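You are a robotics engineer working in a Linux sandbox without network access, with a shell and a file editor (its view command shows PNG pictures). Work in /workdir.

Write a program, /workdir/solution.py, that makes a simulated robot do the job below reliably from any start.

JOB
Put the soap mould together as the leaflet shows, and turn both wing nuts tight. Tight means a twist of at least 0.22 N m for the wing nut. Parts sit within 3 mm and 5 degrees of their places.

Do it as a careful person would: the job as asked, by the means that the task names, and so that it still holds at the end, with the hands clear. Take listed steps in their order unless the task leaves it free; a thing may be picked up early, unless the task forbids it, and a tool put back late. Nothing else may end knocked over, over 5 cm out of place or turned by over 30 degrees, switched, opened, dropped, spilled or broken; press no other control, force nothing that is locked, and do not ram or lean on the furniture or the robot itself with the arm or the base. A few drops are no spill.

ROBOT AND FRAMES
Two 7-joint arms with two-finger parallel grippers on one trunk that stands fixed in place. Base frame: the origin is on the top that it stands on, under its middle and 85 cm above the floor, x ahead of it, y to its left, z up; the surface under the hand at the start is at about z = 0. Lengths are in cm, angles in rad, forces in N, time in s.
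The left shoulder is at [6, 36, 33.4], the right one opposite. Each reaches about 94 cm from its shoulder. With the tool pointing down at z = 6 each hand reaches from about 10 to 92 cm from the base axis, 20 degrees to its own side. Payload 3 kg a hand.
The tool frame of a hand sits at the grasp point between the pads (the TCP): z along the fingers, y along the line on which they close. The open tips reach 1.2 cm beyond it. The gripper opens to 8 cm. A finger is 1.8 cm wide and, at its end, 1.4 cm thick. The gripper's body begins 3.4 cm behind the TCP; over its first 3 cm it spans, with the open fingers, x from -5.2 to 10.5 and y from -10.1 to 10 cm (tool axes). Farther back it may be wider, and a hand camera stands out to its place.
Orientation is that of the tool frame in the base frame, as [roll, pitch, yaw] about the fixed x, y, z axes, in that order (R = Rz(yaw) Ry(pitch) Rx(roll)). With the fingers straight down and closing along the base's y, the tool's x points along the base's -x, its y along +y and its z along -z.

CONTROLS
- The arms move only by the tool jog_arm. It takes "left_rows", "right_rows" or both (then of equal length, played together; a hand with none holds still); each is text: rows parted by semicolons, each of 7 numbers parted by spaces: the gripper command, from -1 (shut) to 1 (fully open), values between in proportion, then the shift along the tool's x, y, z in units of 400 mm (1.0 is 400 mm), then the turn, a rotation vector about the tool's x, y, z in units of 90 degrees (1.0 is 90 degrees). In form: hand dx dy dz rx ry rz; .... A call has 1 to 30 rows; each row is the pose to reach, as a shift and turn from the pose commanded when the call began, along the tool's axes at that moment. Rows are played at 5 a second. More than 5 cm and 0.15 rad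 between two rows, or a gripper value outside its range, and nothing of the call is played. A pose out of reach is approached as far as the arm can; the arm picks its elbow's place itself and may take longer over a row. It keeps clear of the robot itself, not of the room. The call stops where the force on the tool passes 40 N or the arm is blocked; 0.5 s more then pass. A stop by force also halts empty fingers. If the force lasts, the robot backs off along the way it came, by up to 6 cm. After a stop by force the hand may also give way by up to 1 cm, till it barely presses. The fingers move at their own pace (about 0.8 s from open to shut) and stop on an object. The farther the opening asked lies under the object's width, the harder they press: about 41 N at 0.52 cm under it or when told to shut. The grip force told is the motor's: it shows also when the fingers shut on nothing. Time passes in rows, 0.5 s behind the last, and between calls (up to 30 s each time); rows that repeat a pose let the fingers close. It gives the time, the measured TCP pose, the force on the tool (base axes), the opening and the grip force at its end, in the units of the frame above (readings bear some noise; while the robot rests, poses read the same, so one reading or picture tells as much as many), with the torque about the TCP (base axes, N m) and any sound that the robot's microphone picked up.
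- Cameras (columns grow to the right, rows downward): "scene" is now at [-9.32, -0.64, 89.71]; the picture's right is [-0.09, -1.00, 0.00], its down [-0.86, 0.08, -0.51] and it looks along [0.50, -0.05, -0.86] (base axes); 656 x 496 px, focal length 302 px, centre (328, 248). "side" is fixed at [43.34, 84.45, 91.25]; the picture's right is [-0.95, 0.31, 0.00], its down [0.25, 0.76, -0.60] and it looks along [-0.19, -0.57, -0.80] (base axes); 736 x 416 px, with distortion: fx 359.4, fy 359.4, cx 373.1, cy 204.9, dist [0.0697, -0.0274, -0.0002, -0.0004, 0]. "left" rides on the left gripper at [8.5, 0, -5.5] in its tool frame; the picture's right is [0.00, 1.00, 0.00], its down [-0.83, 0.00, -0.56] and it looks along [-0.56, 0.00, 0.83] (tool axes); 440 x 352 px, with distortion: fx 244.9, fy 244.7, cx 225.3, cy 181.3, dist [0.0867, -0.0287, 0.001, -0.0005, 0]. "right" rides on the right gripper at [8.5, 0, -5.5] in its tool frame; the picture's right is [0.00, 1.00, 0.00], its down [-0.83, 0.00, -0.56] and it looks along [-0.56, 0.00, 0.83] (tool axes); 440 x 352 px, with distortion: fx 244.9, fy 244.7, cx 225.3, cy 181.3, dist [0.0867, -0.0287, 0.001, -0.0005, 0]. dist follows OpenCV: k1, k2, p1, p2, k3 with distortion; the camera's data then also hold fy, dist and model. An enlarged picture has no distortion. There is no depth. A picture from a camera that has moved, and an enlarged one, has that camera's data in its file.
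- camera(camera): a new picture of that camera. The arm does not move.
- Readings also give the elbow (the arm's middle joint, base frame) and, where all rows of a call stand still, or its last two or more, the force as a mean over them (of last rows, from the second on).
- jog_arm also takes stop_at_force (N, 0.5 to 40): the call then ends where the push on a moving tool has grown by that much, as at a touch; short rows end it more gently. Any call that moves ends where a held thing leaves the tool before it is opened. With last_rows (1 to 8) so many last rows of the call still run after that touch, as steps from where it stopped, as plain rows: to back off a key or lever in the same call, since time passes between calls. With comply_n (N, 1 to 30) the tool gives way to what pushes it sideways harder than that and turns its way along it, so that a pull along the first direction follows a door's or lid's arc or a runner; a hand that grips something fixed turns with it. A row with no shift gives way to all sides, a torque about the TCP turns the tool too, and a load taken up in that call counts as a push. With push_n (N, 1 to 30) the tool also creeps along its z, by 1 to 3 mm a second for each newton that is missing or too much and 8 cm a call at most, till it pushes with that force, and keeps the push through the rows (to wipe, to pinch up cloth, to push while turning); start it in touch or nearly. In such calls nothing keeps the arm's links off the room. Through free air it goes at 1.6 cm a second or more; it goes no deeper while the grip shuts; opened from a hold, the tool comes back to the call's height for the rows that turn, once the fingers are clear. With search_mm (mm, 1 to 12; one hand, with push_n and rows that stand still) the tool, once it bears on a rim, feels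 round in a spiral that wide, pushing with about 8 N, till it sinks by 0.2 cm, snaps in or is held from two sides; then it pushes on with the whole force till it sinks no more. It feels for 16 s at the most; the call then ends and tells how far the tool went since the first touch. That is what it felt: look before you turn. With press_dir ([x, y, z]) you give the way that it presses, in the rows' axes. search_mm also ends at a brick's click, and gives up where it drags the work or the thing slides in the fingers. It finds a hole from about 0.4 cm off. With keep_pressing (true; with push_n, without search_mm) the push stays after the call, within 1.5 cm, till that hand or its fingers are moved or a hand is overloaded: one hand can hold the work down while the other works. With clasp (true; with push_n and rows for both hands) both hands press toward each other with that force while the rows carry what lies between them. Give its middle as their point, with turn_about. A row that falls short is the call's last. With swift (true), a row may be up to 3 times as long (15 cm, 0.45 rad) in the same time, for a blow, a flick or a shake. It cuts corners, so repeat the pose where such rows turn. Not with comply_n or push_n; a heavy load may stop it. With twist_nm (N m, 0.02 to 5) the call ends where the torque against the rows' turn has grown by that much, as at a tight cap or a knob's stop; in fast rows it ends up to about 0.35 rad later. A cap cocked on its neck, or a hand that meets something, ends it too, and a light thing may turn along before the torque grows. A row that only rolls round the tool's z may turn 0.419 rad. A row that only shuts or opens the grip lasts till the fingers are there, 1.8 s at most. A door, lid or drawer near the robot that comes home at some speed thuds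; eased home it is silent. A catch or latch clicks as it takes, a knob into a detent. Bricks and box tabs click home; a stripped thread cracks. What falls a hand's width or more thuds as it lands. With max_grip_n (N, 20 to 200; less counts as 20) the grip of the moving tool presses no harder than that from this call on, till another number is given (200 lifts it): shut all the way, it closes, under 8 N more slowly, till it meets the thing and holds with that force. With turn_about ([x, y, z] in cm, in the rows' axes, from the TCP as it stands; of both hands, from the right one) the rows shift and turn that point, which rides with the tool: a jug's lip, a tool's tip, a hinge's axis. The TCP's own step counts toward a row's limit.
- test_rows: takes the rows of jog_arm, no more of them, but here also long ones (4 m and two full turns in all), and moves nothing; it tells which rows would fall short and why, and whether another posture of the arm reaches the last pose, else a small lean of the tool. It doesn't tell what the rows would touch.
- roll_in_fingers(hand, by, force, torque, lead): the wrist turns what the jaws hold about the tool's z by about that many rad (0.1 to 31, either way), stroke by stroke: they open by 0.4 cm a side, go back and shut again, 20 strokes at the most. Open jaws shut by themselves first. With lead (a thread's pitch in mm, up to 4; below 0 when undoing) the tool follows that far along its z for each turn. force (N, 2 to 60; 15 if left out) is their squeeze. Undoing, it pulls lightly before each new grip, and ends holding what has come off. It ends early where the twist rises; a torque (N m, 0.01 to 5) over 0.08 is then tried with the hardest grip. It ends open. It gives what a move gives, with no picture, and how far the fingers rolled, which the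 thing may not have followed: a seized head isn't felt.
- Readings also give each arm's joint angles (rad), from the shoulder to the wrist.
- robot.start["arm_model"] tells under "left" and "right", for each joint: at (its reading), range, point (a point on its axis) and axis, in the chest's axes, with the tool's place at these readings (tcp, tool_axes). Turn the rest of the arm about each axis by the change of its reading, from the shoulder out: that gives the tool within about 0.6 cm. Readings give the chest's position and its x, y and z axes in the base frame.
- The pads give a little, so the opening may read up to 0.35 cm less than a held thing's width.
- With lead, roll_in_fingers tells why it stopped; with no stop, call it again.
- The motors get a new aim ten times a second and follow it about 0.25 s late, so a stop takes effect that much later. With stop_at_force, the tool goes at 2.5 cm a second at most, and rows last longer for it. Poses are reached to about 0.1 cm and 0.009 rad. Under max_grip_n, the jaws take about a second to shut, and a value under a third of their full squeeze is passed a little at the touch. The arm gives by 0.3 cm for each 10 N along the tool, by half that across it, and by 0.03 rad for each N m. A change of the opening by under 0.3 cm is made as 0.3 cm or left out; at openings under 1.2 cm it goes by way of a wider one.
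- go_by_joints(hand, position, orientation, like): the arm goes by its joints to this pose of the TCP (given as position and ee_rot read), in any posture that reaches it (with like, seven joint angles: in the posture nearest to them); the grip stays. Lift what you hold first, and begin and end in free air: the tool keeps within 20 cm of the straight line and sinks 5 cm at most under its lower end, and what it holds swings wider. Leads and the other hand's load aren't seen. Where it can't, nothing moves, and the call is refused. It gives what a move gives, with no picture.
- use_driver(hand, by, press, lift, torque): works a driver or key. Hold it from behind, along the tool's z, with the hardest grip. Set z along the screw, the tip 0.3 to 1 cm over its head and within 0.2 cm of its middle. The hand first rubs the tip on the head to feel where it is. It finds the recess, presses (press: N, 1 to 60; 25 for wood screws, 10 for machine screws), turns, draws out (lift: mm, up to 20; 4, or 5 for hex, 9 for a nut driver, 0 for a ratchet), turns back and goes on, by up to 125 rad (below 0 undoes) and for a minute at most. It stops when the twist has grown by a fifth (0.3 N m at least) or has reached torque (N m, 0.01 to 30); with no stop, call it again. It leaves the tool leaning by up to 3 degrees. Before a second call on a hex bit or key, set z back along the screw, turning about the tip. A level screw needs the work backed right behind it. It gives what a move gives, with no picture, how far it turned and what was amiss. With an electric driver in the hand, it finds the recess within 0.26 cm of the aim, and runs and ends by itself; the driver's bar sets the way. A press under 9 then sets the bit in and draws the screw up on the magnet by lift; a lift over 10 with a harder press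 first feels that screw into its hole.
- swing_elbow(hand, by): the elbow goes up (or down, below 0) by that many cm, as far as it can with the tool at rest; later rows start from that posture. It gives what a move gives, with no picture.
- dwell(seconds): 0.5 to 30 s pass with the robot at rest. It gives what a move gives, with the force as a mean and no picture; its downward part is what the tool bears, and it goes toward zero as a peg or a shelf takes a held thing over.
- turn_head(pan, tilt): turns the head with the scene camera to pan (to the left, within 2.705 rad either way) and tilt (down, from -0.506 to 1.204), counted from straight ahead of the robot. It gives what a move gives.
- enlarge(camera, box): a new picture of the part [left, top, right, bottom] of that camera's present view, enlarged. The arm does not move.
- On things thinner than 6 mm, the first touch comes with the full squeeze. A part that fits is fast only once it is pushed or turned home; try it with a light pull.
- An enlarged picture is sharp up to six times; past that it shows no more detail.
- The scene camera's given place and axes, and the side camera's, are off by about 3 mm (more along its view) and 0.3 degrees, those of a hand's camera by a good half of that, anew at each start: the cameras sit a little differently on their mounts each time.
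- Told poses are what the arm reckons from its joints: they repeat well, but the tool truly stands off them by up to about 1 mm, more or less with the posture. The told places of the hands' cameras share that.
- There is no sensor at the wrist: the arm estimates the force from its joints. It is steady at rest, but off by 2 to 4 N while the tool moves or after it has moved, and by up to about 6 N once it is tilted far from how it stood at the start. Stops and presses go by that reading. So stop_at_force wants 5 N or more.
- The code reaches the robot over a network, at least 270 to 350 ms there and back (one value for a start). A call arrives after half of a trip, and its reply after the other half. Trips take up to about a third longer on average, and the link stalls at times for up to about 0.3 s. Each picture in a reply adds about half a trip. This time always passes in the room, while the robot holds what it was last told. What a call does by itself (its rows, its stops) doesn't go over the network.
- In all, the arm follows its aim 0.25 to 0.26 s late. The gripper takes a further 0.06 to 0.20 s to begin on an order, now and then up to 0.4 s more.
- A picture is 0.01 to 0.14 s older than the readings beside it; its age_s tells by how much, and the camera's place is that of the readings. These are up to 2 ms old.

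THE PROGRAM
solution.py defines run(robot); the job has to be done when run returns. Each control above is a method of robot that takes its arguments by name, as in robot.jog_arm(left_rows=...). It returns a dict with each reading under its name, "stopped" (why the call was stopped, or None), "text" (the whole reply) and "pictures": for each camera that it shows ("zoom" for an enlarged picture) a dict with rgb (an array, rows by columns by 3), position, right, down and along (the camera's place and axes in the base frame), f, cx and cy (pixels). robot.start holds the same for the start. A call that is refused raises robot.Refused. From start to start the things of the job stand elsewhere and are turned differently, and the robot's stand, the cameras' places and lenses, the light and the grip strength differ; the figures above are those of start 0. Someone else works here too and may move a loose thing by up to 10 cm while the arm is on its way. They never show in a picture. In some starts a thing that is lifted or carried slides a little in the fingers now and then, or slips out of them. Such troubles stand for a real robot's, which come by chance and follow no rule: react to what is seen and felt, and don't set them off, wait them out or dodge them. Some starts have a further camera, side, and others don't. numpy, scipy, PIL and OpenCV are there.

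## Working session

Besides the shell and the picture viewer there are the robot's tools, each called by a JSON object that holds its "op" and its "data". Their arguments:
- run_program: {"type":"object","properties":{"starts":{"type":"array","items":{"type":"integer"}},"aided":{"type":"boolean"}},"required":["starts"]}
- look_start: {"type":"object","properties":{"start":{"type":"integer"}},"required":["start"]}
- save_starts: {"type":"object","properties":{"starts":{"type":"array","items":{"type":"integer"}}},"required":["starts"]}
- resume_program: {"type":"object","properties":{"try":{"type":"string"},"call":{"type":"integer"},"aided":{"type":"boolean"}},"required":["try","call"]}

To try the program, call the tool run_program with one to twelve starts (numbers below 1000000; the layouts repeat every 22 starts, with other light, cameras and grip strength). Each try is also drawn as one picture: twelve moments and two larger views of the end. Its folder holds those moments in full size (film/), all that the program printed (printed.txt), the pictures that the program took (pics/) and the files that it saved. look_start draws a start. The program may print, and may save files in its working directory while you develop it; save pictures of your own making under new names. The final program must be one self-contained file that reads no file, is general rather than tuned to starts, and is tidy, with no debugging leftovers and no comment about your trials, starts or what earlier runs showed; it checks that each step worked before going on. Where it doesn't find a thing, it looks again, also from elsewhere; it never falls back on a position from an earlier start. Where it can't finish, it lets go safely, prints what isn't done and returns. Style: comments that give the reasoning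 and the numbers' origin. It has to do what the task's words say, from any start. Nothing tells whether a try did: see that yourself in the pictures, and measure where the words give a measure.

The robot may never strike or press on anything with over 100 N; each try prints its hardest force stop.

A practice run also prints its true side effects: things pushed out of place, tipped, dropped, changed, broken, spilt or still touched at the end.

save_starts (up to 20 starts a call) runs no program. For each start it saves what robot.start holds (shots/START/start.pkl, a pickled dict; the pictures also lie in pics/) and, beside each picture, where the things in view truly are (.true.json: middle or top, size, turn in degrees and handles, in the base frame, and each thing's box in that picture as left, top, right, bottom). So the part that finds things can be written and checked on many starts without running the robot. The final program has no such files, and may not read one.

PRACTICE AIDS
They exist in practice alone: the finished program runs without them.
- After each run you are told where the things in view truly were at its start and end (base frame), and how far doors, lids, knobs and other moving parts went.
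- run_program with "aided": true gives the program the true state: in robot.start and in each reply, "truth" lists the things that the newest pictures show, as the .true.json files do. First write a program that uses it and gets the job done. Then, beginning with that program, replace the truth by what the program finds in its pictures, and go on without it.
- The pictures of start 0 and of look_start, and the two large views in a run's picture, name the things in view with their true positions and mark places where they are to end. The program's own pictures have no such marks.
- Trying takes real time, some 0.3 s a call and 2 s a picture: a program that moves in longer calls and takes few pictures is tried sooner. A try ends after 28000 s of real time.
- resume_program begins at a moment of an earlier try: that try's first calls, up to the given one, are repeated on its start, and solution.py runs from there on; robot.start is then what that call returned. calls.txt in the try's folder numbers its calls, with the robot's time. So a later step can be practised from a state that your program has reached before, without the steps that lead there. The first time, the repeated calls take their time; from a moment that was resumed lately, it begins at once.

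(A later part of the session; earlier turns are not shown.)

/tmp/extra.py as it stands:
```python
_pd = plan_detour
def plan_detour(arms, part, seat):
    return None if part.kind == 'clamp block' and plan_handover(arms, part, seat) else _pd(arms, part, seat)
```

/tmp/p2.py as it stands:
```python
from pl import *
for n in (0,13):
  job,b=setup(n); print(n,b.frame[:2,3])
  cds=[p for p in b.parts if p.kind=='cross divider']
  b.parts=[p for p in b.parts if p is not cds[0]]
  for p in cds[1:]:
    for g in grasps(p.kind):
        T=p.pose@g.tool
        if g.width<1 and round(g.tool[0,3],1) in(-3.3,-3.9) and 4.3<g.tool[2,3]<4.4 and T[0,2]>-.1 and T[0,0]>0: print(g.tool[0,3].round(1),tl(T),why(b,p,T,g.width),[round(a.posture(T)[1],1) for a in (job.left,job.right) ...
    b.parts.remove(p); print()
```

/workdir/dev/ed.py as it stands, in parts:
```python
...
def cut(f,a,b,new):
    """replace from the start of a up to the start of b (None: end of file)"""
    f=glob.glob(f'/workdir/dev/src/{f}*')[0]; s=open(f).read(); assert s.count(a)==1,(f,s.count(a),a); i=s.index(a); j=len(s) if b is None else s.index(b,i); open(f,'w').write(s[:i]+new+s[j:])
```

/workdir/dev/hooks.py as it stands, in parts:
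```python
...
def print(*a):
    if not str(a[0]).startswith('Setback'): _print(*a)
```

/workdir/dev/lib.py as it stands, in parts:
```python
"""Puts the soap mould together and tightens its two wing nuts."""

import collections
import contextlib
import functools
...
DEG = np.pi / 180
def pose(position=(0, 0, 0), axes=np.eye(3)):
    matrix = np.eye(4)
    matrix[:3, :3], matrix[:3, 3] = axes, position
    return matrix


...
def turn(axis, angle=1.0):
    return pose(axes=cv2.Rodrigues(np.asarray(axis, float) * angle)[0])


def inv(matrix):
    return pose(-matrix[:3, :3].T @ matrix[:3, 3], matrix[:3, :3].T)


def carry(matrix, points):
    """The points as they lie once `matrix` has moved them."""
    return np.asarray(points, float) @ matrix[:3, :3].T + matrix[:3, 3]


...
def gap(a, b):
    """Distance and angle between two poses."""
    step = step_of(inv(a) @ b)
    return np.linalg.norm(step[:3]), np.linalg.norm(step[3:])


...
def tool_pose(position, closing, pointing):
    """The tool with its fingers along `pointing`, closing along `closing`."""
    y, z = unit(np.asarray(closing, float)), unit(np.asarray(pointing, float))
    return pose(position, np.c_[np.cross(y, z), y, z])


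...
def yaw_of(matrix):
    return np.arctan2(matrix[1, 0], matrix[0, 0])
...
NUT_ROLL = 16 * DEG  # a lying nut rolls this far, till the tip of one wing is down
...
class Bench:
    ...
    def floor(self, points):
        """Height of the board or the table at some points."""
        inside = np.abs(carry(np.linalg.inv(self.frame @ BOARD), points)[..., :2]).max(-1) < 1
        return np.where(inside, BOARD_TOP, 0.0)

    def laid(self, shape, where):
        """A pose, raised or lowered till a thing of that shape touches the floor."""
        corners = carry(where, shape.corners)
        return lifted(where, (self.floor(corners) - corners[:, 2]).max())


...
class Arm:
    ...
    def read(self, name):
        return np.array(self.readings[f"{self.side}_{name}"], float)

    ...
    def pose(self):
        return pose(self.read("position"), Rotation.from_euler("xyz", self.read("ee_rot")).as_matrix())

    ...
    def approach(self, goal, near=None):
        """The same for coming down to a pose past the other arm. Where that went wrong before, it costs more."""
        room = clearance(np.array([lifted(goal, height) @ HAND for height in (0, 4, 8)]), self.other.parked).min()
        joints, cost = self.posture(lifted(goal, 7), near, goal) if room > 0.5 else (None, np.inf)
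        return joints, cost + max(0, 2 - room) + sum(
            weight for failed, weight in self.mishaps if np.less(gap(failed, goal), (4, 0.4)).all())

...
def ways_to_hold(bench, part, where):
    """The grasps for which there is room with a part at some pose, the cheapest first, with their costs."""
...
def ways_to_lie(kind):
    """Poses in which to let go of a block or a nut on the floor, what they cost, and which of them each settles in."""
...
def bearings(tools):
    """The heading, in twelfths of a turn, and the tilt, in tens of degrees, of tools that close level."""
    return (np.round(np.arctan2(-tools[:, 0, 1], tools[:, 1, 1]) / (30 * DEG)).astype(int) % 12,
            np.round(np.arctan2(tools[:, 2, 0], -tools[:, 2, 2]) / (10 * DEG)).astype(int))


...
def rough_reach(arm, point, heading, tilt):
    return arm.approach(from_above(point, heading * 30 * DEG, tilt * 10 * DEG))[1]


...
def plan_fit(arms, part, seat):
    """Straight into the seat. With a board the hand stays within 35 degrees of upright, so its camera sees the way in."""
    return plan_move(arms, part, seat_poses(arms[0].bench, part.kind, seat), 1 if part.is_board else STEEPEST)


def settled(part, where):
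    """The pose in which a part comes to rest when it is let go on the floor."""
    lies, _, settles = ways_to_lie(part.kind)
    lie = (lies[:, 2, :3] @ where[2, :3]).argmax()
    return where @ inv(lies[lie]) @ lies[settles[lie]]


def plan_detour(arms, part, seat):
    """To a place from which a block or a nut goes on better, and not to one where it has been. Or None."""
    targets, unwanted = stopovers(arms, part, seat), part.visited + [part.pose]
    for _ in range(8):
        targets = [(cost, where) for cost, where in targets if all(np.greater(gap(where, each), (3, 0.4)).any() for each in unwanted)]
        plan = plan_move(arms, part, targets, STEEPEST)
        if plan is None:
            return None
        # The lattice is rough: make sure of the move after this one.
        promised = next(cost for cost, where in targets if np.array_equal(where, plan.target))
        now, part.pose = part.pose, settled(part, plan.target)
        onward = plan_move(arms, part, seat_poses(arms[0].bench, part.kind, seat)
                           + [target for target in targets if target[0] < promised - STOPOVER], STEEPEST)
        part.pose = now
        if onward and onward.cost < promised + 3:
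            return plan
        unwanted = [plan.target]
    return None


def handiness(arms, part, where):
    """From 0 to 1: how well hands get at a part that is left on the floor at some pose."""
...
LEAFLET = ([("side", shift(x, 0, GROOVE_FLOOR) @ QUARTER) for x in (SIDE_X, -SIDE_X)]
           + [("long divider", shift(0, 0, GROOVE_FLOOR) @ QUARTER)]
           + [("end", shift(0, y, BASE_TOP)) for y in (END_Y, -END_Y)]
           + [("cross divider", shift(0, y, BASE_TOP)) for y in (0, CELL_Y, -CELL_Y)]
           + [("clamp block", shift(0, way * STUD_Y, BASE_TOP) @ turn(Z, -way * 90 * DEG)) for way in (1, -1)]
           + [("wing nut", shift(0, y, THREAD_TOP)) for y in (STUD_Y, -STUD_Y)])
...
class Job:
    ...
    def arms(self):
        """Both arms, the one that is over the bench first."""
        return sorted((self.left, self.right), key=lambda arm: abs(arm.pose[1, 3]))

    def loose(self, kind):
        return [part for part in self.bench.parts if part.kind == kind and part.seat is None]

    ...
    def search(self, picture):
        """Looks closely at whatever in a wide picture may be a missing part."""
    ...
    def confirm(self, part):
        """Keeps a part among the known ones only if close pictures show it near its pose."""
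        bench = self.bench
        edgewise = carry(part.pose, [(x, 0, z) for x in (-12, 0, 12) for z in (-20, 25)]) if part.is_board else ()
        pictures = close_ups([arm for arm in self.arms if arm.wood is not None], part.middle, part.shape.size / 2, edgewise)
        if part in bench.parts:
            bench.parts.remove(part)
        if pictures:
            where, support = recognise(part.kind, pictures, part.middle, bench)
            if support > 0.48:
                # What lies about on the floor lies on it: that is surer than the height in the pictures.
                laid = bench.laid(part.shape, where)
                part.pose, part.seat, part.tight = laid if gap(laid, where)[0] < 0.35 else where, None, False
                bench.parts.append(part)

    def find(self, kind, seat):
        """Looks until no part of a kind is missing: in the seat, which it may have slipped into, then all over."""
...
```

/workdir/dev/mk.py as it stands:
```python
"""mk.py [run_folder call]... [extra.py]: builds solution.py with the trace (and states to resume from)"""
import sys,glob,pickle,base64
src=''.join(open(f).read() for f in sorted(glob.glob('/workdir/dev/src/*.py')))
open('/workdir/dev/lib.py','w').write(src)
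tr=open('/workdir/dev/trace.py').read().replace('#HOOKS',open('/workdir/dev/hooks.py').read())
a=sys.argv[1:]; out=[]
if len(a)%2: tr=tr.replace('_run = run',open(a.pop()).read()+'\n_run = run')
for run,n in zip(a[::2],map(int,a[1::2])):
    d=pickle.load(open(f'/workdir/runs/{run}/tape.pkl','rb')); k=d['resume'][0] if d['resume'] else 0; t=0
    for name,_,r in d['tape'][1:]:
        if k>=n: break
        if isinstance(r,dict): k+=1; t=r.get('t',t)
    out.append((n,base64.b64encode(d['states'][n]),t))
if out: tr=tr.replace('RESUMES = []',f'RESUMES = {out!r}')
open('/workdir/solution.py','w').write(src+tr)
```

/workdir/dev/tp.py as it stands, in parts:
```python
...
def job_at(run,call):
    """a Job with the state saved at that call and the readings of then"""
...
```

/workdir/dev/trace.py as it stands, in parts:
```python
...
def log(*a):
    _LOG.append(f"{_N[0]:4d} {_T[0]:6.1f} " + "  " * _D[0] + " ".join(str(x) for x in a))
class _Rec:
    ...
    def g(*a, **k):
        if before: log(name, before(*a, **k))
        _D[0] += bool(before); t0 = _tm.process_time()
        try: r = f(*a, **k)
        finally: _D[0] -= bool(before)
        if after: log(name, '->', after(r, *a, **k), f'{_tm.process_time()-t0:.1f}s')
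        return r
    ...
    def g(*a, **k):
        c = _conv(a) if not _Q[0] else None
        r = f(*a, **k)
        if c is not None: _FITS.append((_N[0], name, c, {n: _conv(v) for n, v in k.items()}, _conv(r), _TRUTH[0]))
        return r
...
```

```bash
cd /workdir && cat dev/tp.py dev/p2.py dev/mc.py dev/ed.py; P="SETBACK|drag [lr]|STATE wing" dev/lg 034_start60 | head -40
```

```text
from ds import *
def tape(run):
    d=pickle.load(open(f'/workdir/runs/{run}/tape.pkl','rb'))
    for name,k,r in d['tape'][1:]:
        if isinstance(r,dict):
            for p in (r.get('pictures') or {}).values(): p['rgb']=cv2.imdecode(p['rgb'],1)
    return d
class Refused(Exception): pass
class End(BaseException): pass
class Replay:
    Refused=Refused
    def __init__(s,d): s.t=d['tape']; s.start=s.t[0][2]; s.i=0
    def __getattr__(s,name):
        def call(**k):
            s.i+=1
            if s.i>=len(s.t) or s.t[s.i][0]!=name: raise End(f'{s.i} {name} {k}')
            r=s.t[s.i][2]
            if isinstance(r,str): raise Refused(r)
            return r
        return call
def job_at(run,call):
    """a Job with the state saved at that call and the readings of then"""
    d=tape(run); job=Job(Replay(d)); s=pickle.loads(d['states'][call]); n=d['resume'][0] if d['resume'] else 0
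    for i,(name,k,r) in enumerate(d['tape'][1:]):
        if n>=call: break
        if isinstance(r,dict):
            n+=1; job.left.robot.i=i+1
            if name not in('enlarge','camera','test_rows'): job.left.readings.update(r)
    job.bench.frame=s['frame']
    for q in s['parts']:
        p=Part(q['kind'],q['pose']); p.__dict__.update(q); job.bench.parts.append(p)
    for a in job.arms: a.__dict__.update(s['arms'][a.side])
    return job
import os,lib
def fits(run):
    """[(call,name,args,kwargs,result,truth)] with today's classes"""
    d=pickle.load(open(f'/workdir/runs/{run}/tape.pkl','rb')); cache={}
    def back(x):
        if isinstance(x,dict):
            if 'PIC' in x:
                p=Picture.__new__(Picture); p.__dict__.update(x['v']); p.fingers=[(CUBE,f) for f in p.fingers]
                if x['PIC'] not in cache: cache[x['PIC']]=cv2.imdecode(d['pics'][x['PIC']],1).astype(np.float32)
                p.rgb=cache[x['PIC']]; return p
            if 'SHAPE' in x: n=x['SHAPE']; return assembly(n) if isinstance(n,tuple) else SHAPES.get(n) or getattr(lib,n)
            if 'BENCH' in x:
                b=Bench(); b.frame,b.stand,ps=x['BENCH']
                for q in ps: p=Part(q['kind'],q['pose']); p.__dict__.update(q); b.parts.append(p)
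                return b
        return [back(y) for y in x] if isinstance(x,list) else x
    class F:
        def __init__(s,f): s.n,s.name,s.f,s.truth=f[0],f[1],f,f[5]
        a=property(lambda s: back(s.f[2])); k=property(lambda s:{n:back(v) for n,v in s.f[3].items()}); r=property(lambda s: back(s.f[4]))
    return [F(f) for f in d['fits']]
def overlay(p,items,k=1.5):
    k=k if p.size[0]<500 else k/2
    im=cv2.resize(bgr(p),None,fx=k,fy=k,interpolation=cv2.INTER_CUBIC)
    for j,(shape,where,h) in enumerate(items):
        pts,ac=p.edges_of(shape,where,h); s=edge_support(shape,where,p,h)
        for (u,v),g in zip((p.project(carry(where,pts))+.5)*k-.5,s):
            cv2.circle(im,(int(round(u*16)),int(round(v*16))),14,[(0,255,0),(255,255,0)][j%2] if g>.2 else (0,0,255),-1,cv2.LINE_AA,4)
    return im
from pl import *
def stuck(job,p,n=4):
    b=job.bench; print(' ',p.kind,p.middle,(p.middle-b.frame[:3,3])[:2],'X',p.pose[:3,0],'Z',p.pose[:3,2]); ways=ways_to_hold(b,p,p.pose)
    ok=[(c,g,[round(float(a.approach(p.pose@g.tool)[1]),1) for a in(job.left,job.right)]) for c,g in ways]
    print('   ways',len(ways),'reach',[(g.width,tl(p.pose@g.tool),round(c,1),r) for c,g,r in ok if min(r)<99][:12],'unreach',sorted({(g.width,tl(p.pose@g.tool)) for c,g,r in ok if min(r)>99}))
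    for w in {g.width for g in grasps(p.kind)}:
        gs=[g for g in grasps(p.kind) if g.width==w and slant(g.tool,p.pose)<1.5]
        if not gs: continue
        H=np.array([p.pose@g.tool@hand_boxes(opening_for(w)) for g in gs]); ob=b.boxes((p,))
        f=clearance(H[:,:6],ob)-.04; bd=clearance(H[:,6:],ob)-.3
        for k in np.argsort(-np.minimum(f,bd))[:2]: print('    ',w,tl(p.pose@gs[k].tool),gs[k].tool[:3,3],why(b,p,p.pose@gs[k].tool,w))
if __name__=='__main__':
  for n,k in((1,10),(5,10),(9,10),(12,10),(15,10),(16,10),(3,9),(7,9),(6,9),(18,4)):
    job,b=setup(n); advance(job,k); print('==',n)
    for p in job.loose(LEAFLET[k][0]):
        stuck(job,p)
"""mc.py kind first last : random loose poses, planning chain only"""
from pl import *
import lib
def random_pose(rg,b,part,kind):
    sh=part.shape
    for _ in range(999):
        if os.environ.get('NEAR'): xy=(rg.uniform(-24,-5),rg.uniform(-30,22))
        else: xy=(rg.uniform(-26,12),rg.uniform(-34,28))
        if kind=='wing nut': R=np.eye(4) if rg.random()<.2 else turn(X,90*DEG)@turn(Z,rg.choice([-1,1])*NUT_ROLL)
        elif kind=='clamp block': R=[np.eye(4),turn(X,90*DEG),turn(X,-90*DEG),turn(Y,-90*DEG),turn(X,180*DEG)][rg.choice(5,p=[.3,.25,.25,.15,.05])]
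        else: R=turn(X,rg.choice([-90,90])*DEG)
        w=b.laid(sh,b.frame@shift(*xy)@turn(Z,rg.uniform(0,6.3))@R@pose(-sh.middle)); c=carry(w,sh.corners)
        if b.floor(carry(w,sh.middle))<b.floor(c).max(): continue
        ob=b.boxes((part,)); ob=ob[ob[:,2,3]+np.abs(ob[:,2,:3]).sum(1)>c[:,2].min()+.3]
        if clearance(w@sh.boxes,ob)>0: return w
def step(job,kind,seat):
    parts=job.loose(kind)[:1]; arms=job.arms
    p=cheapest(plan_fit(arms,q,seat) for q in parts)
    if not parts[0].is_board and (p is None or p.cost>9):
        d=cheapest(plan_detour(arms,q,seat) for q in parts)
        if d and d is cheapest([p,d]): return 'via',d
    if p: return 'fit',p
    if kind!='wing nut':
        h=plan_handover(arms,parts[0],seat)
        if h: return 'hand',h[1]
    p=plan_drag(arms,parts[0])
    return ('drag',p) if p else ('NONE',None)
def case(kind,seed):
    rg=np.random.default_rng(seed); n=int(rg.integers(22)); job,b=scene(n)
    ks=[i for i,(k,_) in enumerate(LEAFLET) if k==kind]; k=int(rg.choice(ks)); advance(job,k); seat=LEAFLET[k][1]
    part=job.loose(kind)[0]; part.pose=random_pose(rg,b,part,kind); return rg,n,job,b,part,seat
if __name__=='__main__':
  kind={'nut':'wing nut','block':'clamp block','cross':'cross divider','long':'long divider'}.get(sys.argv[1],sys.argv[1])
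  for seed in (range(int(sys.argv[2]),int(sys.argv[3])) if sys.argv[2]!='=' else map(int,sys.argv[3:])):
    rg,n,job,b,part,seat=case(kind,seed); t0=time.time(); line=[]
    head=f"{seed} L{n} base{b.frame[:2,3].round()} rel{(part.middle-b.frame[:3,3])[:2].round(1)} up{part.pose[2,:3].round(1)} yaw{yaw_of(part.pose)/DEG:.0f}"
    for _ in range(10):
        how,p=step(job,kind,seat); line.append(how+(f"({p.cost:.0f})" if p else ''))
        if how in('fit','hand','NONE'): break
        part.visited.append(part.pose)
        if how=='via': w=settled(part,p.target)
        else:
            w=pose((p.target-part.pose)[:3,3]*rg.uniform(.75,1))@part.pose; m=carry(w,part.shape.middle); line[-1]+=str((m-b.frame[:3,3])[:2].round())
            w=pose(m)@turn(Z,rg.normal()*.12)@pose(-m)@w
            if kind=='wing nut' and abs(w[2,2])<.7: w=tool_pose(m,Z,w[:3,2]*(1,1,0))@turn(Z,rg.choice([-1,1])*NUT_ROLL)@pose(-part.shape.middle)
            w=b.laid(part.shape,w)
        part.pose=w
    print('OK  ' if how in('fit','hand') else 'FAIL',head,' '.join(line),f'{time.time()-t0:.0f}s',flush=True); rough_reach.cache_clear()
import glob
def sub(f,a,b):
    f=glob.glob(f'/workdir/dev/src/{f}*')[0]; s=open(f).read(); assert s.count(a)==1,(f,s.count(a),a); open(f,'w').write(s.replace(a,b))
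def cut(f,a,b,new):
    """replace from the start of a up to the start of b (None: end of file)"""
    f=glob.glob(f'/workdir/dev/src/{f}*')[0]; s=open(f).read(); assert s.count(a)==1,(f,s.count(a),a); i=s.index(a); j=len(s) if b is None else s.index(b,i); open(f,'w').write(s[:i]+new+s[j:])
 262 440.3 fit_next STATE nut [ 0. 11.45 8.7 ]
 293 516.0 fit_next STATE nut [ 0. 11.45 8.7 ]
 315 576.2 fit_next STATE nut [ 0. 11.45 8.7 ]
 335 606.2 tighten STATE nut
 412 767.1 fit_next STATE nut [ 0. -11.45 8.7 ]
 412 767.1 drag left nut c-9.7 at[0.07 2.37 1.53] w0.00 tilt 30->30 from [-18.3 -10.69 0.81] r[80.1 -1.4 82.5] to [-21.3 -15.89 0.81] r[80.1 -1.4 82.5]
 430 812.2 fit_next STATE nut [ 0. -11.45 8.7 ]
 430 812.2 drag left nut c-10.4 at[0.68 2.44 1.25] w0.00 tilt 45->45 from [-21.53 -15.59 0.82] r[ 89.9 -15.2 85.8] to [-21.52 -18.59 0.82] r[ 89.9 -15.2 85.8]
 433 830.3 recover SETBACK the nut is no longer where it was
 439 838.1 fit_next STATE nut [ 0. -11.45 8.7 ]
 439 838.1 drag left nut c-10.4 at[0.78 2.45 1.11] w0.00 tilt 45->45 from [-21.54 -15.62 0.87] r[ 92.3 -15.1 85.5] to [-21.54 -18.62 0.87] r[ 92.3 -15.1 85.5]
 452 870.3 fit_next STATE nut [ 0. -11.45 8.7 ]
 452 870.3 drag left nut c-6.8 at[0.78 2.46 1.07] w0.00 tilt 45->45 from [-21.55 -18.4 0.89] r[ 93.1 -15. 85.5] to [-20.05 -15.8 0.89] r[ 93.1 -15. 85.5]
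 465 903.2 fit_next STATE nut [ 0. -11.45 8.7 ]
 485 947.5 fit_next STATE nut [ 0. -11.45 8.7 ]
 505 988.3 fit_next STATE nut [ 0. -11.45 8.7 ]
 525 1033.7 fit_next STATE nut [ 0. -11.45 8.7 ]
 546 1064.7 tighten STATE nut
```

```bash
cd /workdir && cat > /tmp/h.py <<'E'
from tp import *
import time
def handiness2(arms, part, where):
    bench, poses = arms[0].bench, [where]
    if part.kind == "wing nut" and abs(where[2, 2]) < 0.7:
        level = tool_pose(carry(where, part.shape.middle), Z, where[:3, 2] * (1, 1, 0))
        poses = [level @ turn(Z, roll) @ pose(-part.shape.middle) for roll in (NUT_ROLL, -NUT_ROLL)]
    out=[]
    for where in (bench.laid(part.shape, each) for each in poses):
        tools = np.reshape([where @ grasp.tool for _, grasp in ways_to_hold(bench, part, where)], (-1, 4, 4))
        stances = {bearing: tool for tool, bearing in zip(tools[::-1], list(zip(*bearings(tools)))[::-1])}
        out.append([(tuple(int(x) for x in b),[(round(float(rough_reach(a,tuple(t[:3,3].round()),*b)),1),round(float(a.approach(t)[1]),1)) for a in arms]) for b,t in stances.items()])
    return out
for c in (430,452,465):
    job=job_at('034_start60',c); p=job.loose('wing nut')[0]; print(c,p.middle,handiness(job.arms,p,p.pose),[a.side for a in job.arms])
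    for o in handiness2(job.arms,p,p.pose): print('   ',[x for x in o if min(min(y) for y in x[1])<99],len(o))
    print('  ',plan_fit(job.arms,p,LEAFLET[-1][1]) is not None, plan_detour(job.arms,p,LEAFLET[-1][1]) is not None)
E
dev/py /tmp/h.py
```

```text
430 [ 11.23 -12.38   0.8 ] 0.5 ['left', 'right']
    [((6, -2), [(inf, 1.3), (inf, inf)]), ((0, 3), [(0.4, 0.4), (inf, inf)]), ((0, 2), [(inf, 1.3), (inf, inf)])] 15
    [((6, -2), [(inf, 1.3), (inf, inf)]), ((0, 3), [(0.4, 0.4), (inf, inf)]), ((0, 2), [(inf, 1.3), (inf, inf)])] 13
   False False
452 [ 11.21 -15.17   0.81] 1.0 ['left', 'right']
    [((0, 3), [(0.4, 0.4), (inf, inf)]), ((6, -2), [(0.9, 0.8), (inf, inf)]), ((0, 2), [(0.9, 0.8), (inf, inf)]), ((6, -1), [(1.0, 2.1), (inf, inf)])] 16
    [((0, 3), [(0.4, 0.4), (inf, inf)]), ((6, -2), [(0.9, 0.8), (inf, inf)]), ((0, 2), [(0.9, 0.8), (inf, inf)]), ((6, -1), [(1.0, 2.1), (inf, inf)]), ((3, 2), [(0.6, 0.8), (inf, inf)]), ((9, -2), [(0.6, 0.8), (inf, inf)])] 18
   False False
465 [ 11.07 -14.92   0.81] 1.0 ['left', 'right']
    [((0, 3), [(0.4, 0.4), (inf, inf)]), ((6, -2), [(0.9, 0.7), (inf, inf)]), ((0, 2), [(0.9, 0.7), (inf, inf)]), ((6, -1), [(1.0, inf), (inf, inf)])] 14
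    [((0, 3), [(0.4, 0.4), (inf, inf)]), ((6, -2), [(0.9, 0.7), (inf, inf)]), ((0, 2), [(0.9, 0.7), (inf, inf)]), ((3, 2), [(0.6, 0.9), (inf, inf)]), ((9, -2), [(0.6, 0.9), (inf, inf)]), ((6, -1), [(1.0, inf), (inf, inf)])] 16
   False True
```

```bash
cd /workdir && cat > /tmp/h.py <<'E'
from tp import *
import time,lib
pm=lib.plan_move
def spy(arms,part,targets,st):
    t=time.time(); p=pm(arms,part,targets,st)
    print('   move',len(targets),None if p is None else (p.arm.side,round(p.cost,1),p.grasp.width,p.target[:3,3].round(1),p.target[2,:3].round(2)),f'{time.time()-t:.1f}s'); return p
lib.plan_move=spy
for c in (430,452,465):
    job=job_at('034_start60',c); p=job.loose('wing nut')[0]; print(c,p.middle,p.pose[2,:3])
    ways=ways_to_hold(job.bench,p,p.pose)
    print([(g.width,round(c,1),[round(float(a.approach(p.pose@g.tool)[1]),1) for a in job.arms]) for c,g in ways if min(a.approach(p.pose@g.tool)[1] for a in job.arms)<99],len(ways))
    print('  ',plan_detour(job.arms,p,LEAFLET[-1][1]) is not None)
E
dev/py /tmp/h.py
```

```text
430 [ 11.23 -12.38   0.8 ] [0.26 0.97 0.  ]
[] 40
   move 5556 None 3.9s
   False
452 [ 11.21 -15.17   0.81] [ 0.26  0.96 -0.05]
[] 14
   move 5555 None 1.2s
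   False
465 [ 11.07 -14.92   0.81] [-0.26  0.96 -0.06]
[(1.46, np.float64(2.9), [1.3, inf]), (1.46, np.float64(2.9), [1.3, inf]), (1.46, np.float64(2.9), [1.2, inf]), (1.46, np.float64(2.9), [1.2, inf]), (1.46, np.float64(3.2), [1.2, inf]), (1.46, np.float64(3.2), [1.2, inf]), (1.46, np.float64(3.4), [1.3, inf]), (1.46, np.float64(3.4), [1.3, inf])] 20
   move 5555 ('left', np.float64(17.1), 1.46, array([ 18.2, -18.6,   1.7]), array([0.28, 0.96, 0.  ])) 1.3s
   move 4012 ('left', np.float64(11.3), 4.05, array([ 19.1, -17.7,   1.2]), array([0.09, 0.33, 0.94])) 1.1s
   True
```

```bash
cd /workdir && cat > /tmp/h.py <<'E'
from tp import *
import time,lib
for c in (430,452):
    job=job_at('034_start60',c); p=job.loose('wing nut')[0]; b=job.bench; print(c,p.middle,p.pose[2,:4], b.laid(p.shape,p.pose)[2,3])
    level = tool_pose(p.middle, Z, p.pose[:3, 2] * (1, 1, 0))
    for w in [p.pose]+[b.laid(p.shape,level @ turn(Z, roll) @ pose(-p.shape.middle)) for roll in (NUT_ROLL,-NUT_ROLL)]:
        ways=ways_to_hold(b,p,w); tools=np.array([w@g.tool for _,g in ways])
        print(w[2].round(3), sorted({(g.width,int(h),int(t),round(float(job.left.approach(T)[1]),1)) for (c,g),T,h,t in zip(ways,tools,*bearings(tools))}))
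E
dev/py /tmp/h.py
```

```text
430 [ 11.23 -12.38   0.8 ] [0.26 0.97 0.   0.8 ] 0.7999946194085399
[0.26 0.96 0.   0.8 ] [(1.46, 3, -2, inf), (1.46, 3, -1, inf), (1.46, 3, 0, inf), (1.46, 9, 0, inf), (1.46, 9, 1, inf), (1.46, 9, 2, inf), (4.05, 0, -1, inf), (4.05, 0, 0, inf), (4.05, 0, 1, inf), (4.05, 0, 2, inf), (4.05, 6, -2, inf), (4.05, 6, -1, inf), (4.05, 6, 0, inf), (4.05, 6, 1, inf)]
[0.28 0.96 0.   0.8 ] [(1.46, 3, -2, inf), (1.46, 3, -1, inf), (1.46, 3, 0, inf), (1.46, 9, 0, inf), (1.46, 9, 1, inf), (1.46, 9, 2, inf), (4.05, 0, -1, inf), (4.05, 0, 0, inf), (4.05, 0, 1, inf), (4.05, 0, 2, 1.3), (4.05, 0, 3, 0.4), (4.05, 6, -2, 1.3), (4.05, 6, -1, inf), (4.05, 6, 0, inf), (4.05, 6, 1, inf)]
[-0.28  0.96  0.    0.8 ] [(1.46, 3, 0, inf), (1.46, 3, 1, inf), (1.46, 9, -1, inf), (1.46, 9, 0, inf), (4.05, 0, -1, inf), (4.05, 0, 0, inf), (4.05, 0, 1, inf), (4.05, 0, 2, 1.3), (4.05, 0, 3, 0.4), (4.05, 6, -2, 1.3), (4.05, 6, -1, inf), (4.05, 6, 0, inf), (4.05, 6, 1, inf)]
452 [ 11.21 -15.17   0.81] [ 0.26  0.96 -0.05  0.86] 0.8624343785059185
[ 0.26  0.96 -0.05  0.86] [(1.46, 3, 0, inf), (1.46, 9, 0, inf), (1.46, 9, 1, inf), (4.05, 0, 0, inf), (4.05, 6, 0, inf)]
[0.28 0.96 0.   0.8 ] [(1.46, 3, 0, inf), (1.46, 9, 0, inf), (1.46, 9, 1, inf), (4.05, 0, -3, inf), (4.05, 0, -2, inf), (4.05, 0, -1, inf), (4.05, 0, 0, inf), (4.05, 0, 1, inf), (4.05, 0, 2, 0.8), (4.05, 0, 3, 0.4), (4.05, 6, -2, 0.8), (4.05, 6, -1, 2.1), (4.05, 6, -1, inf), (4.05, 6, 0, inf), (4.05, 6, 1, inf), (4.05, 6, 2, inf), (4.05, 6, 3, inf)]
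[-0.28  0.96  0.    0.8 ] [(1.46, 3, 1, inf), (1.46, 3, 2, 0.8), (1.46, 3, 2, 0.9), (1.46, 9, -2, 0.8), (1.46, 9, -2, 0.9), (1.46, 9, -2, 1.0), (1.46, 9, -1, inf), (1.46, 9, 0, inf), (4.05, 0, -3, inf), (4.05, 0, -2, inf), (4.05, 0, -1, inf), (4.05, 0, 0, inf), (4.05, 0, 1, inf), (4.05, 0, 2, 0.8), (4.05, 0, 3, 0.4), (4.05, 6, -2, 0.8), (4.05, 6, -1, 2.1), (4.05, 6, -1, inf), (4.05, 6, 0, inf), (4.05, 6, 1, inf), (4.05, 6, 2, inf), (4.05, 6, 3, inf)]
```

```bash
cd /workdir && grep -h "recognise ->" -B400 runs/03[2-4]*/log.txt >/dev/null; python - <<'E'
import glob,re,numpy as np
from scipy.spatial.transform import Rotation as R
out={'wing nut':[], 'clamp block':[]}
for f in sorted(glob.glob('/workdir/runs/03[0-4]*/log.txt')):
    kind=None
    for l in open(f):
        m=re.search(r'recognise (wing nut|clamp block|\w+)',l)
        if m and '->' not in l: kind=m.group(1)
        m=re.search(r'recognise -> ([\d.]+) \[(.*?)\] r\[(.*?)\]',l)
        if m and kind in out and float(m.group(1))>0.48:
            e=[float(x) for x in m.group(3).split()]; up=R.from_euler('xyz',e,degrees=True).as_matrix()[2]
            out[kind].append(up)
n=np.array(out['wing nut']); ly=n[np.abs(n[:,2])<.6]
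print(len(n),len(ly))
print('roll',np.sort(np.degrees(np.arcsin(np.abs(ly[:,0])))).round(0))
print('pitch',np.sort(np.degrees(np.arcsin(ly[:,2]))).round(0))
print('upright',np.sort(np.degrees(np.arccos(n[n[:,2]>.6,2]))).round(0))
b=np.array(out['clamp block']); print('block',np.sort(np.degrees(np.arccos(np.abs(b).max(1)))).round(0))
E
```

```text
386 297
roll [ 0.  0.  0.  0.  0.  0.  0.  0.  0.  0.  0.  0.  0.  0.  0.  0.  0.  0.
  0.  0.  0.  0.  0.  0.  0.  0.  0.  0.  0.  0.  0.  0.  0.  0.  0.  0.
  0.  0.  1.  1.  1.  1.  1.  1.  1.  1.  1.  1.  1.  1.  1.  1.  1.  1.
  1.  1.  1.  1.  1.  1.  1.  1.  1.  2.  2.  2.  2. 11. 11. 12. 13. 13.
 13. 14. 14. 14. 14. 14. 14. 14. 15. 15. 15. 15. 15. 15. 15. 15. 15. 15.
 15. 15. 15. 15. 15. 15. 15. 15. 15. 15. 15. 15. 15. 15. 15. 15. 15. 15.
 15. 15. 15. 15. 15. 15. 15. 15. 16. 16. 16. 16. 16. 16. 16. 16. 16. 16.
 16. 16. 16. 16. 16. 16. 16. 16. 16. 16. 16. 16. 16. 16. 16. 16. 16. 16.
 16. 16. 16. 16. 16. 16. 16. 16. 16. 16. 16. 16. 16. 16. 16. 16. 16. 16.
 16. 16. 16. 16. 16. 16. 16. 16. 16. 16. 16. 16. 16. 16. 16. 16. 16. 16.
 16. 16. 16. 16. 16. 16. 16. 16. 16. 16. 16. 16. 16. 16. 16. 16. 16. 16.
 16. 16. 16. 16. 16. 16. 16. 16. 16. 16. 16. 16. 16. 16. 16. 16. 16. 16.
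 16. 16. 16. 16. 16. 16. 16. 16. 16. 16. 16. 16. 16. 16. 16. 16. 16. 17.
 17. 17. 17. 17. 17. 17. 17. 17. 17. 17. 17. 17. 17. 17. 17. 17. 17. 17.
 17. 17. 17. 17. 17. 17. 17. 17. 17. 17. 17. 17. 17. 17. 17. 17. 17. 17.
 17. 17. 17. 17. 17. 18. 18. 18. 18. 18. 18. 18. 18. 18. 18. 18. 18. 18.
 18. 19. 19. 64. 64. 65. 65. 65. 72.]
pitch [-35. -34. -34. -33. -16. -16. -14.  -4.  -4.  -4.  -4.  -3.  -3.  -3.
  -3.  -2.  -2.  -2.  -2.  -2.  -2.  -2.  -2.  -2.  -2.  -2.  -2.  -2.
  -2.  -2.  -2.  -2.  -2.  -2.  -2.  -2.  -2.  -2.  -2.  -2.  -2.  -2.
  -2.  -2.  -2.  -2.  -2.  -2.  -2.  -2.  -2.  -2.  -1.  -1.  -1.  -1.
  -1.  -1.  -1.  -1.  -1.  -1.  -1.  -1.  -1.  -1.  -1.  -1.  -1.  -1.
  -1.  -1.  -1.  -1.  -1.  -1.  -1.  -1.  -1.  -1.  -1.  -1.  -1.  -1.
  -1.  -1.  -1.  -1.  -1.  -1.  -1.  -1.  -1.  -1.  -1.  -1.  -1.  -1.
  -0.  -0.  -0.  -0.  -0.  -0.  -0.  -0.  -0.  -0.  -0.  -0.  -0.  -0.
  -0.  -0.  -0.  -0.  -0.  -0.  -0.  -0.  -0.  -0.  -0.  -0.  -0.  -0.
  -0.  -0.   0.   0.   0.   0.   0.   0.   0.   0.   0.   0.   0.   0.
   0.   0.   0.   0.   0.   0.   0.   0.   0.   0.   0.   0.   0.   0.
   0.   0.   0.   0.   0.   0.   0.   0.   0.   0.   0.   0.   1.   1.
   1.   1.   1.   1.   1.   1.   1.   1.   1.   1.   1.   1.   1.   1.
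   1.   1.   1.   1.   1.   1.   1.   1.   1.   1.   1.   1.   1.   1.
   1.   1.   1.   1.   1.   1.   1.   1.   1.   1.   1.   1.   1.   1.
   1.   1.   1.   1.   1.   1.   1.   1.   1.   1.   1.   1.   1.   1.
   1.   1.   1.   1.   1.   1.   1.   1.   1.   1.   1.   1.   1.   1.
   1.   1.   1.   2.   2.   2.   2.   2.   2.   2.   2.   2.   2.   2.
   2.   2.   2.   2.   2.   2.   2.   2.   2.   2.   2.   2.   2.   2.
   2.   2.   2.   2.   2.   2.   3.   3.   3.   3.   3.   3.   4.   4.
   4.   4.   4.   4.   4.   4.   5.   5.   5.   5.   9.   9.  10.  10.
  10.  11.  11.]
upright [0. 0. 0. 0. 0. 0. 0. 0. 0. 0. 0. 1. 1. 1. 1. 1. 1. 1. 1. 1. 1. 1. 1. 1.
 1. 1. 1. 1. 1. 1. 1. 1. 1. 1. 1. 1. 1. 1. 1. 1. 1. 1. 1. 1. 1. 1. 1. 1.
 1. 1. 1. 1. 1. 1. 1. 1. 1. 1. 1. 1. 1. 1. 1. 1. 1. 1. 2. 2. 2. 2. 2. 2.
 2. 2. 2. 3. 5.]
block [ 0.  0.  0.  0.  0.  0.  0.  0.  0.  0.  0.  0.  0.  0.  0.  0.  0.  0.
  0.  0.  0.  0.  0.  0.  0.  0.  0.  0.  0.  0.  0.  0.  0.  0.  0.  0.
  0.  0.  0.  0.  0.  0.  0.  0.  0.  0.  0.  0.  0.  0.  0.  0.  0.  0.
  0.  0.  0.  0.  0.  0.  0.  0.  0.  0.  0.  0.  0.  0.  0.  0.  0.  0.
  0.  0.  0.  0.  0.  0.  0.  0.  0.  0.  0.  0.  0.  0.  0.  0.  0.  0.
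  0.  0.  0.  0.  0.  1.  1.  1.  1.  1.  1.  1. nan]<stdin>:18: RuntimeWarning: invalid value encountered in arccos
```

```bash
cd /workdir && cat > /tmp/edit.py <<'E'
from ed import *
cut('60','def settled(part, where):','def plan_detour','''def settled(part, where):
    """The pose in which a block or a nut comes to rest when it is let go on the floor."""
    lies, _, settles = ways_to_lie(part.kind)
    lie = (lies[:, 2, :3] @ where[2, :3]).argmax()
    ground = where @ inv(lies[lie])
    return pose(ground[:3, 3]) @ turn(Z, yaw_of(ground)) @ lies[settles[lie]]


def at_rest(bench, part, where):
    """A measured pose, set right if the part lies on the floor: the pictures are up to 3 mm and 5 degrees off."""
    for ideal in [where] if part.is_board else [settled(part, where), where]:
        laid = bench.laid(part.shape, ideal)
        if np.less(gap(laid, where), (0.35, 6 * DEG)).all():
            return laid
    return where


''')
cut('80','                # What lies about on the floor lies on it','                bench.parts.append(part)\n\n    def find','''                part.pose, part.seat, part.tight = at_rest(bench, part, where), None, False
''')
cut('00','"""Puts the soap','\nimport collections','''"""Puts the soap mould together as its leaflet shows, and turns both wing nuts tight.

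The leaflet's order: two sides, the long divider, two ends, three cross dividers, two clamp
blocks, two wing nuts.

All is measured with the hands' cameras, by laying the edges of known shapes on those in enlarged
pictures: first the base, then each part before it is taken, in the fingers, and in its seat.
A part that no hand can bring straight in is stood up on the floor, handed to the other arm or
drawn out into the open. A check that fails raises a Setback: the hands are emptied, the part is
looked for, and the step is planned anew.
"""
''')
E
PYTHONPATH=dev python /tmp/edit.py
# two blank lines between the pieces
python - <<'E'
import glob
fs=sorted(glob.glob('/workdir/dev/src/*.py'))
for i,f in enumerate(fs):
    s=open(f).read().strip('\n')+'\n'
    open(f,'w').write(s+('\n\n' if i<len(fs)-1 else ''))
E
cat > /tmp/h.py <<'E'
from tp import *
for c in (412,430,452,465):
    job=job_at('034_start60',c); p=job.loose('wing nut')[0]; w=at_rest(job.bench,p,p.pose); print(c,p.middle,p.pose[2],w[2],gap(w,p.pose)); p.pose=w
    d=plan_detour(job.arms,p,LEAFLET[-1][1]); print('  ',d and (d.arm.side,d.cost,d.grasp.width))
E
dev/py /tmp/h.py; sed -n 1,25p dev/lib.py; awk 'length>130' dev/lib.py | wc -l; awk 'length>120' dev/lib.py | wc -l
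```

```text
412 [14.44 -7.54  0.97] [0.02 0.98 0.17 0.79] [0.02 0.98 0.17 0.79] (np.float64(0.0), np.float64(0.0))
   None
430 [ 11.23 -12.38   0.8 ] [0.26 0.97 0.   0.8 ] [0.28 0.96 0.   0.8 ] (np.float64(0.011931011134712004), np.float64(0.014963343240831423))
   ('left', np.float64(12.251057304867457), 4.05)
452 [ 11.21 -15.17   0.81] [ 0.26  0.96 -0.05  0.86] [0.28 0.96 0.   0.8 ] (np.float64(0.07772727840007186), np.float64(0.05562069911907898))
   ('left', np.float64(12.375771082404349), 4.05)
465 [ 11.07 -14.92   0.81] [-0.26  0.96 -0.06  0.87] [-0.28  0.96  0.    0.8 ] (np.float64(0.09060556092373222), np.float64(0.06476983362659104))
   ('left', np.float64(12.339689032701017), 4.05)
"""Puts the soap mould together as its leaflet shows, and turns both wing nuts tight.

The leaflet's order: two sides, the long divider, two ends, three cross dividers, two clamp
blocks, two wing nuts.

All is measured with the hands' cameras, by laying the edges of known shapes on those in enlarged
pictures: first the base, then each part before it is taken, in the fingers, and in its seat.
A part that no hand can bring straight in is stood up on the floor, handed to the other arm or
drawn out into the open. A check that fails raises a Setback: the hands are emptied, the part is
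looked for, and the step is planned anew.
"""

import collections
import contextlib
import functools
import itertools
import random

import cv2
import numpy as np
from scipy.spatial.transform import Rotation


# ----------------------------------------------------------------------------
# Poses: 4 x 4 matrices, lengths in cm
4
27
```

```bash
cd /workdir && cat dev/par; (NEAR=1 timeout 550 dev/par dev/mc.py "nut 0 14" "nut 14 28") 2>&1 | cut -c1-200
```

```text
#!/bin/bash
# par script.py "args1" "args2": two processes side by side
cat /workdir/dev/src/*.py > /workdir/dev/lib.py
export PYTHONPATH=/workdir/dev:$PYTHONPATH OMP_NUM_THREADS=1 OPENBLAS_NUM_THREADS=1
python $1 $2 > /tmp/o1 2>&1 & python $1 $3 > /tmp/o2 2>&1; wait; cat /tmp/o1 /tmp/o2
OK   0 L18 base[37.  3.] rel[-18.9 -27.9] up[0. 0. 1.] yaw-66 fit(2) 1s
OK   1 L10 base[37. -2.] rel[-15.4 -23. ] up[0.3 1.  0. ] yaw73 via(11) fit(0) 22s
OK   2 L18 base[37.  3.] rel[-10.2 -20.2] up[0. 0. 1.] yaw99 fit(1) 1s
OK   3 L17 base[37. -2.] rel[-19.5  11.7] up[-0.3  1.   0. ] yaw156 via(16) via(13) fit(1) 33s
OK   4 L15 base[32.  3.] rel[-14.3  20.8] up[0. 0. 1.] yaw-141 fit(4) 1s
OK   5 L14 base[37. -2.] rel[-16.2 -27.6] up[0. 0. 1.] yaw1 via(8) fit(0) 23s
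OK   6 L9 base[37. -2.] rel[-11.2 -12.8] up[0.3 1.  0. ] yaw44 via(15) via(11) fit(0) 31s
OK   7 L20 base[32.  8.] rel[-23.9  12.7] up[-0.3  1.   0. ] yaw169 drag(-3)[-22.  11.] via(24) via(12) fit(2) 30s
OK   8 L15 base[32.  3.] rel[-15.7 -10.6] up[0. 0. 1.] yaw173 fit(5) 1s
OK   9 L9 base[37. -2.] rel[-18.6   1.4] up[0.3 1.  0. ] yaw-30 via(18) via(11) fit(0) 31s
OK   10 L17 base[37. -2.] rel[-20.1  13.1] up[0. 0. 1.] yaw-175 fit(3) 1s
OK   11 L2 base[37.  8.] rel[-14.5   1.3] up[0. 0. 1.] yaw53 fit(4) 0s
OK   12 L13 base[37. -7.] rel[-19.6   4.9] up[0. 0. 1.] yaw-36 fit(3) 0s
OK   13 L19 base[37. -2.] rel[-12.3 -29.9] up[-0.3  1.   0. ] yaw-5 drag(-12)[-12. -25.] via(14) fit(1) 34s
OK   14 L3 base[37.  3.] rel[ -9.8 -26.7] up[0.3 1.  0. ] yaw144 via(12) fit(0) 24s
OK   15 L20 base[32.  8.] rel[-21.2   7.4] up[0.3 1.  0. ] yaw-8 drag(-4)[-23.   5.] via(20) via(12) fit(1) 44s
OK   16 L11 base[37.  3.] rel[-15.8 -25.1] up[-0.3  1.   0. ] yaw8 via(14) via(11) fit(1) 35s
OK   17 L16 base[32.  3.] rel[-20.9  -1. ] up[-0.3  1.   0. ] yaw139 via(15) fit(2) 15s
OK   18 L19 base[37. -2.] rel[-10.4 -15.4] up[0. 0. 1.] yaw-10 fit(2) 0s
OK   19 L12 base[32. -2.] rel[ -6.4 -15.8] up[0. 0. 1.] yaw112 drag(-11)[ -9. -17.] fit(2) 13s
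OK   20 L19 base[37. -2.] rel[-15.2 -23.7] up[-0.3  1.   0. ] yaw26 via(15) via(12) fit(1) 30s
OK   21 L6 base[37.  8.] rel[-12.5   6.9] up[0. 0. 1.] yaw-132 fit(2) 0s
OK   22 L16 base[32.  3.] rel[-20.2 -25.4] up[-0.3  1.   0. ] yaw-3 drag(-8)[-22. -23.] via(25) via(14) fit(3) 31s
OK   23 L0 base[32.  3.] rel[-11.8 -23.3] up[0. 0. 1.] yaw-124 fit(1) 0s
OK   24 L8 base[37.  3.] rel[-16.3  -0.1] up[-0.3  1.   0. ] yaw-154 fit(10) 28s
OK   25 L11 base[37.  3.] rel[-24.  -18.7] up[-0.3  1.   0. ] yaw70 via(14) fit(2) 26s
OK   26 L18 base[37.  3.] rel[-19.5 -26.5] up[0.3 1.  0. ] yaw-162 via(16) via(11) fit(1) 32s
OK   27 L0 base[32.  3.] rel[-18.  -23.7] up[-0.3  1.   0. ] yaw-75 via(21) via(12) fit(1) 21s
```

```bash
cd /workdir && python dev/mk.py 034_start61 401 && P="STATE|SETBACK|take |drag [lr]" dev/lg 034_start61 380 440 | cut -c1-220
```

```text
 401 754.8 fit_next STATE nut [ 0. -11.45 8.7 ]
 401 754.8 drag left nut c-0.1 at[ 0.03 1.29 -1.29] w0.00 tilt 0->0 from [-16.99 -19.78 1.95] r[150.9 -0.7 -93.5] to [-19.59 -18.29 1.95] r[150.9 -0.7 -93.5]
 413 784.8 fit_next STATE nut [ 0. -11.45 8.7 ]
 413 784.8 drag left nut c0.1 at[ 0.05 0.02 -1.52] w0.00 tilt 0->0 from [-19.57 -18.3 2.14] r[179.6 -1.1 -93.5] to [-19.58 -15.3 2.14] r[179.6 -1.1 -93.5]
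 426 817.5 fit_next STATE nut [ 0. -11.45 8.7 ]
 426 817.5 drag left nut c0.5 at[-0.02 0.04 -1.52] w0.00 tilt 0->0 from [-19.54 -15.36 2.13] r[179. 0.4 87.6] to [-19.52 -21.36 2.13] r[179. 0.4 87.6]
 438 851.8 fit_next STATE nut [ 0. -11.45 8.7 ]
```

{"op": "resume_program", "data": {"try": "034_start61", "call": 401}}

```text
start 61: the program ran to its end; ended at 1058 s after 144 calls; force stops 0; side effects: none; picture: runs/035_start61/film.png
truly, at the start (base frame, cm): mould side middle [33.3, 23.8, 3.7], turned 0.0 degrees; mould side middle [33.3, 16.0, 3.7], turned 0.0 degrees; long divider middle [33.3, 19.9, 3.7], turned 0.0 degrees; mould end middle [35.3, -18.7, 3.4], turned 0.0 degrees; mould end middle [35.3, -22.0, 3.4], turned 0.0 degrees; cross divider middle [35.3, -24.9, 3.4], turned 0.0 degrees; cross divider middle [35.3, -27.6, 3.4], turned 0.0 degrees; cross divider middle [35.3, -30.3, 3.4], turned 0.0 degrees; clamp block middle [23.1, 8.2, 3.6], turned -90.0 degrees; clamp block middle [23.1, 0.2, 3.6], turned -90.0 degrees; wing nut middle [19.1, -7.7, 0.8], turned 5.0 degrees; wing nut middle [19.2, -21.5, 1.0], turned -93.0 degrees; stain spray trigger middle [50.3, 15.3, 18.3], turned to -0.0 degrees (shut 0.0, open 18.0); sprayer pump handle middle [63.0, 2.0, 24.1], slid to 0.0 (shut 0.0, open 9.0); stain spray middle [53.5, 15.8, 11.8], turned -170.0 degrees; shutter crank middle [70.1, -28.0, 38.4], turned to 0.0 degrees (shut 0.0, open 360.0)
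truly, at the end (base frame, cm): mould side middle [30.9, -1.8, 4.6], turned 89.0 degrees; mould side middle [42.5, -1.9, 4.6], turned -91.0 degrees; long divider middle [36.7, -1.9, 4.6], turned -91.0 degrees; mould end middle [36.8, 7.0, 4.9], turned 179.0 degrees; mould end middle [36.6, -10.7, 4.9], turned -1.0 degrees; cross divider middle [36.7, -1.9, 4.9], turned -1.0 degrees; cross divider middle [36.8, 2.4, 4.9], turned -1.0 degrees; cross divider middle [36.6, -6.1, 4.9], turned 179.0 degrees; clamp block middle [36.8, 8.9, 5.4], turned 89.0 degrees; clamp block middle [36.6, -12.6, 5.4], turned -91.0 degrees; wing nut middle [36.8, 9.6, 9.1], turned -87.0 degrees; wing nut middle [36.6, -13.2, 9.1], turned -160.0 degrees; water pitcher middle [28.6, 74.0, 8.5], turned -125.0 degrees; hand-crank washer lid middle [52.8, 100.0, 24.0], turned to -0.0 degrees (shut 0.0, open 100.0); detergent pump middle [64.0, 73.0, 22.9], slid to -0.0 (shut 0.0, open 1.3); softener pump middle [64.0, 59.0, 22.9], slid to -0.0 (shut 0.0, open 1.3)
truly, parts that move: stain spray trigger turns from 0 (shut) to 18 (open) degrees: -0 at the start, -0 to -0 on the way, -0 at the end; sprayer pump handle slides from 0 (shut) to 90 (open) mm: 0 at the start, 0 to 0 on the way, 0 at the end; shutter crank turns from 0 (shut) to 360 (open) degrees: 0 at the start, 0 to 0 on the way, 0 at the end; grater drum turns from 0 (shut) to 360 (open) degrees: 0 at the start, 0 to 0 on the way, 0 at the end; sprayer trigger button slides from 0 (shut) to 4 (open) mm: -0 at the start, -0 to -0 on the way, -0 at the end; soap flaker crank turns from 0 (shut) to 360 (open) degrees: 0 at the start, 0 to 0 on the way, 0 at the end; softener pump slides from 0 (shut) to 13 (open) mm: -0 at the start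, -0 to -0 on the way, -0 at the end; hand-crank washer lid turns from 0 (shut) to 100 (open) degrees: -0 at the start, -0 to -0 on the way, -0 at the end
The mould is together and both wing nuts are tight.
calls 543 t 1057.9 cpu 35 MB 213
```

```bash
cd /workdir && P="STATE|SETBACK|take |drag [lr]|recognise ->|INSPECT" dev/lg 035_start61 | cut -c1-220; python dev/mk.py
```

```text
 403 0.0 fit_next STATE nut [ 0. -11.45 8.7 ]
 403 0.0 take left nut c22.3 at[0. 0.94 1.07] w4.10 tilt -1->10 from [-16.99 -19.78 1.95] r[150.9 -0.7 -93.5] to [-13.33 -21.58 2.63] r[140. 0. 150.2]
 423 812.6 recognise -> 0.68 [-14.01 -22.45 1.5 ] r[ 88.4 14.9 148.1] 0.9s
 423 812.6 fit_next STATE nut [ 0. -11.45 8.7 ]
 423 812.6 take left nut c10.0 at[-0.21 0.73 1.98] w4.05 tilt 40->-30 from [-14.01 -22.42 1.75] r[ 90. 16. 148.5] to [-12.65 -21. 1.22] r[ 19.3 5.4 -104.9]
 444 858.7 recognise -> 0.69 [-12.81 -20.9 0.83] r[ 0.3 0.4 -108.2] 0.9s
 444 858.7 fit_next STATE nut [ 0. -11.45 8.7 ]
 444 858.7 take left nut c0.3 at[0. 0. 1.95] w4.10 tilt 0->0 from [-12.81 -20.9 0.95] r[ 0. 0. -108.2] to [ 0. -11.45 8.7 ] r[ 0. 0. -120.]
 464 888.6 tighten STATE nut
 541 1051.6 INSPECT side 0.72/0.10 side 0.67/0.06 long 0.79/0.02 long 0.79/0.01 side 0.70/0.04 side 0.72/0.10 end 0.60/0.03 end 0.71/0.04 end 0.61/0.08 end 0.67/0.03 cross 0.87/0.11 cross 0.
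```

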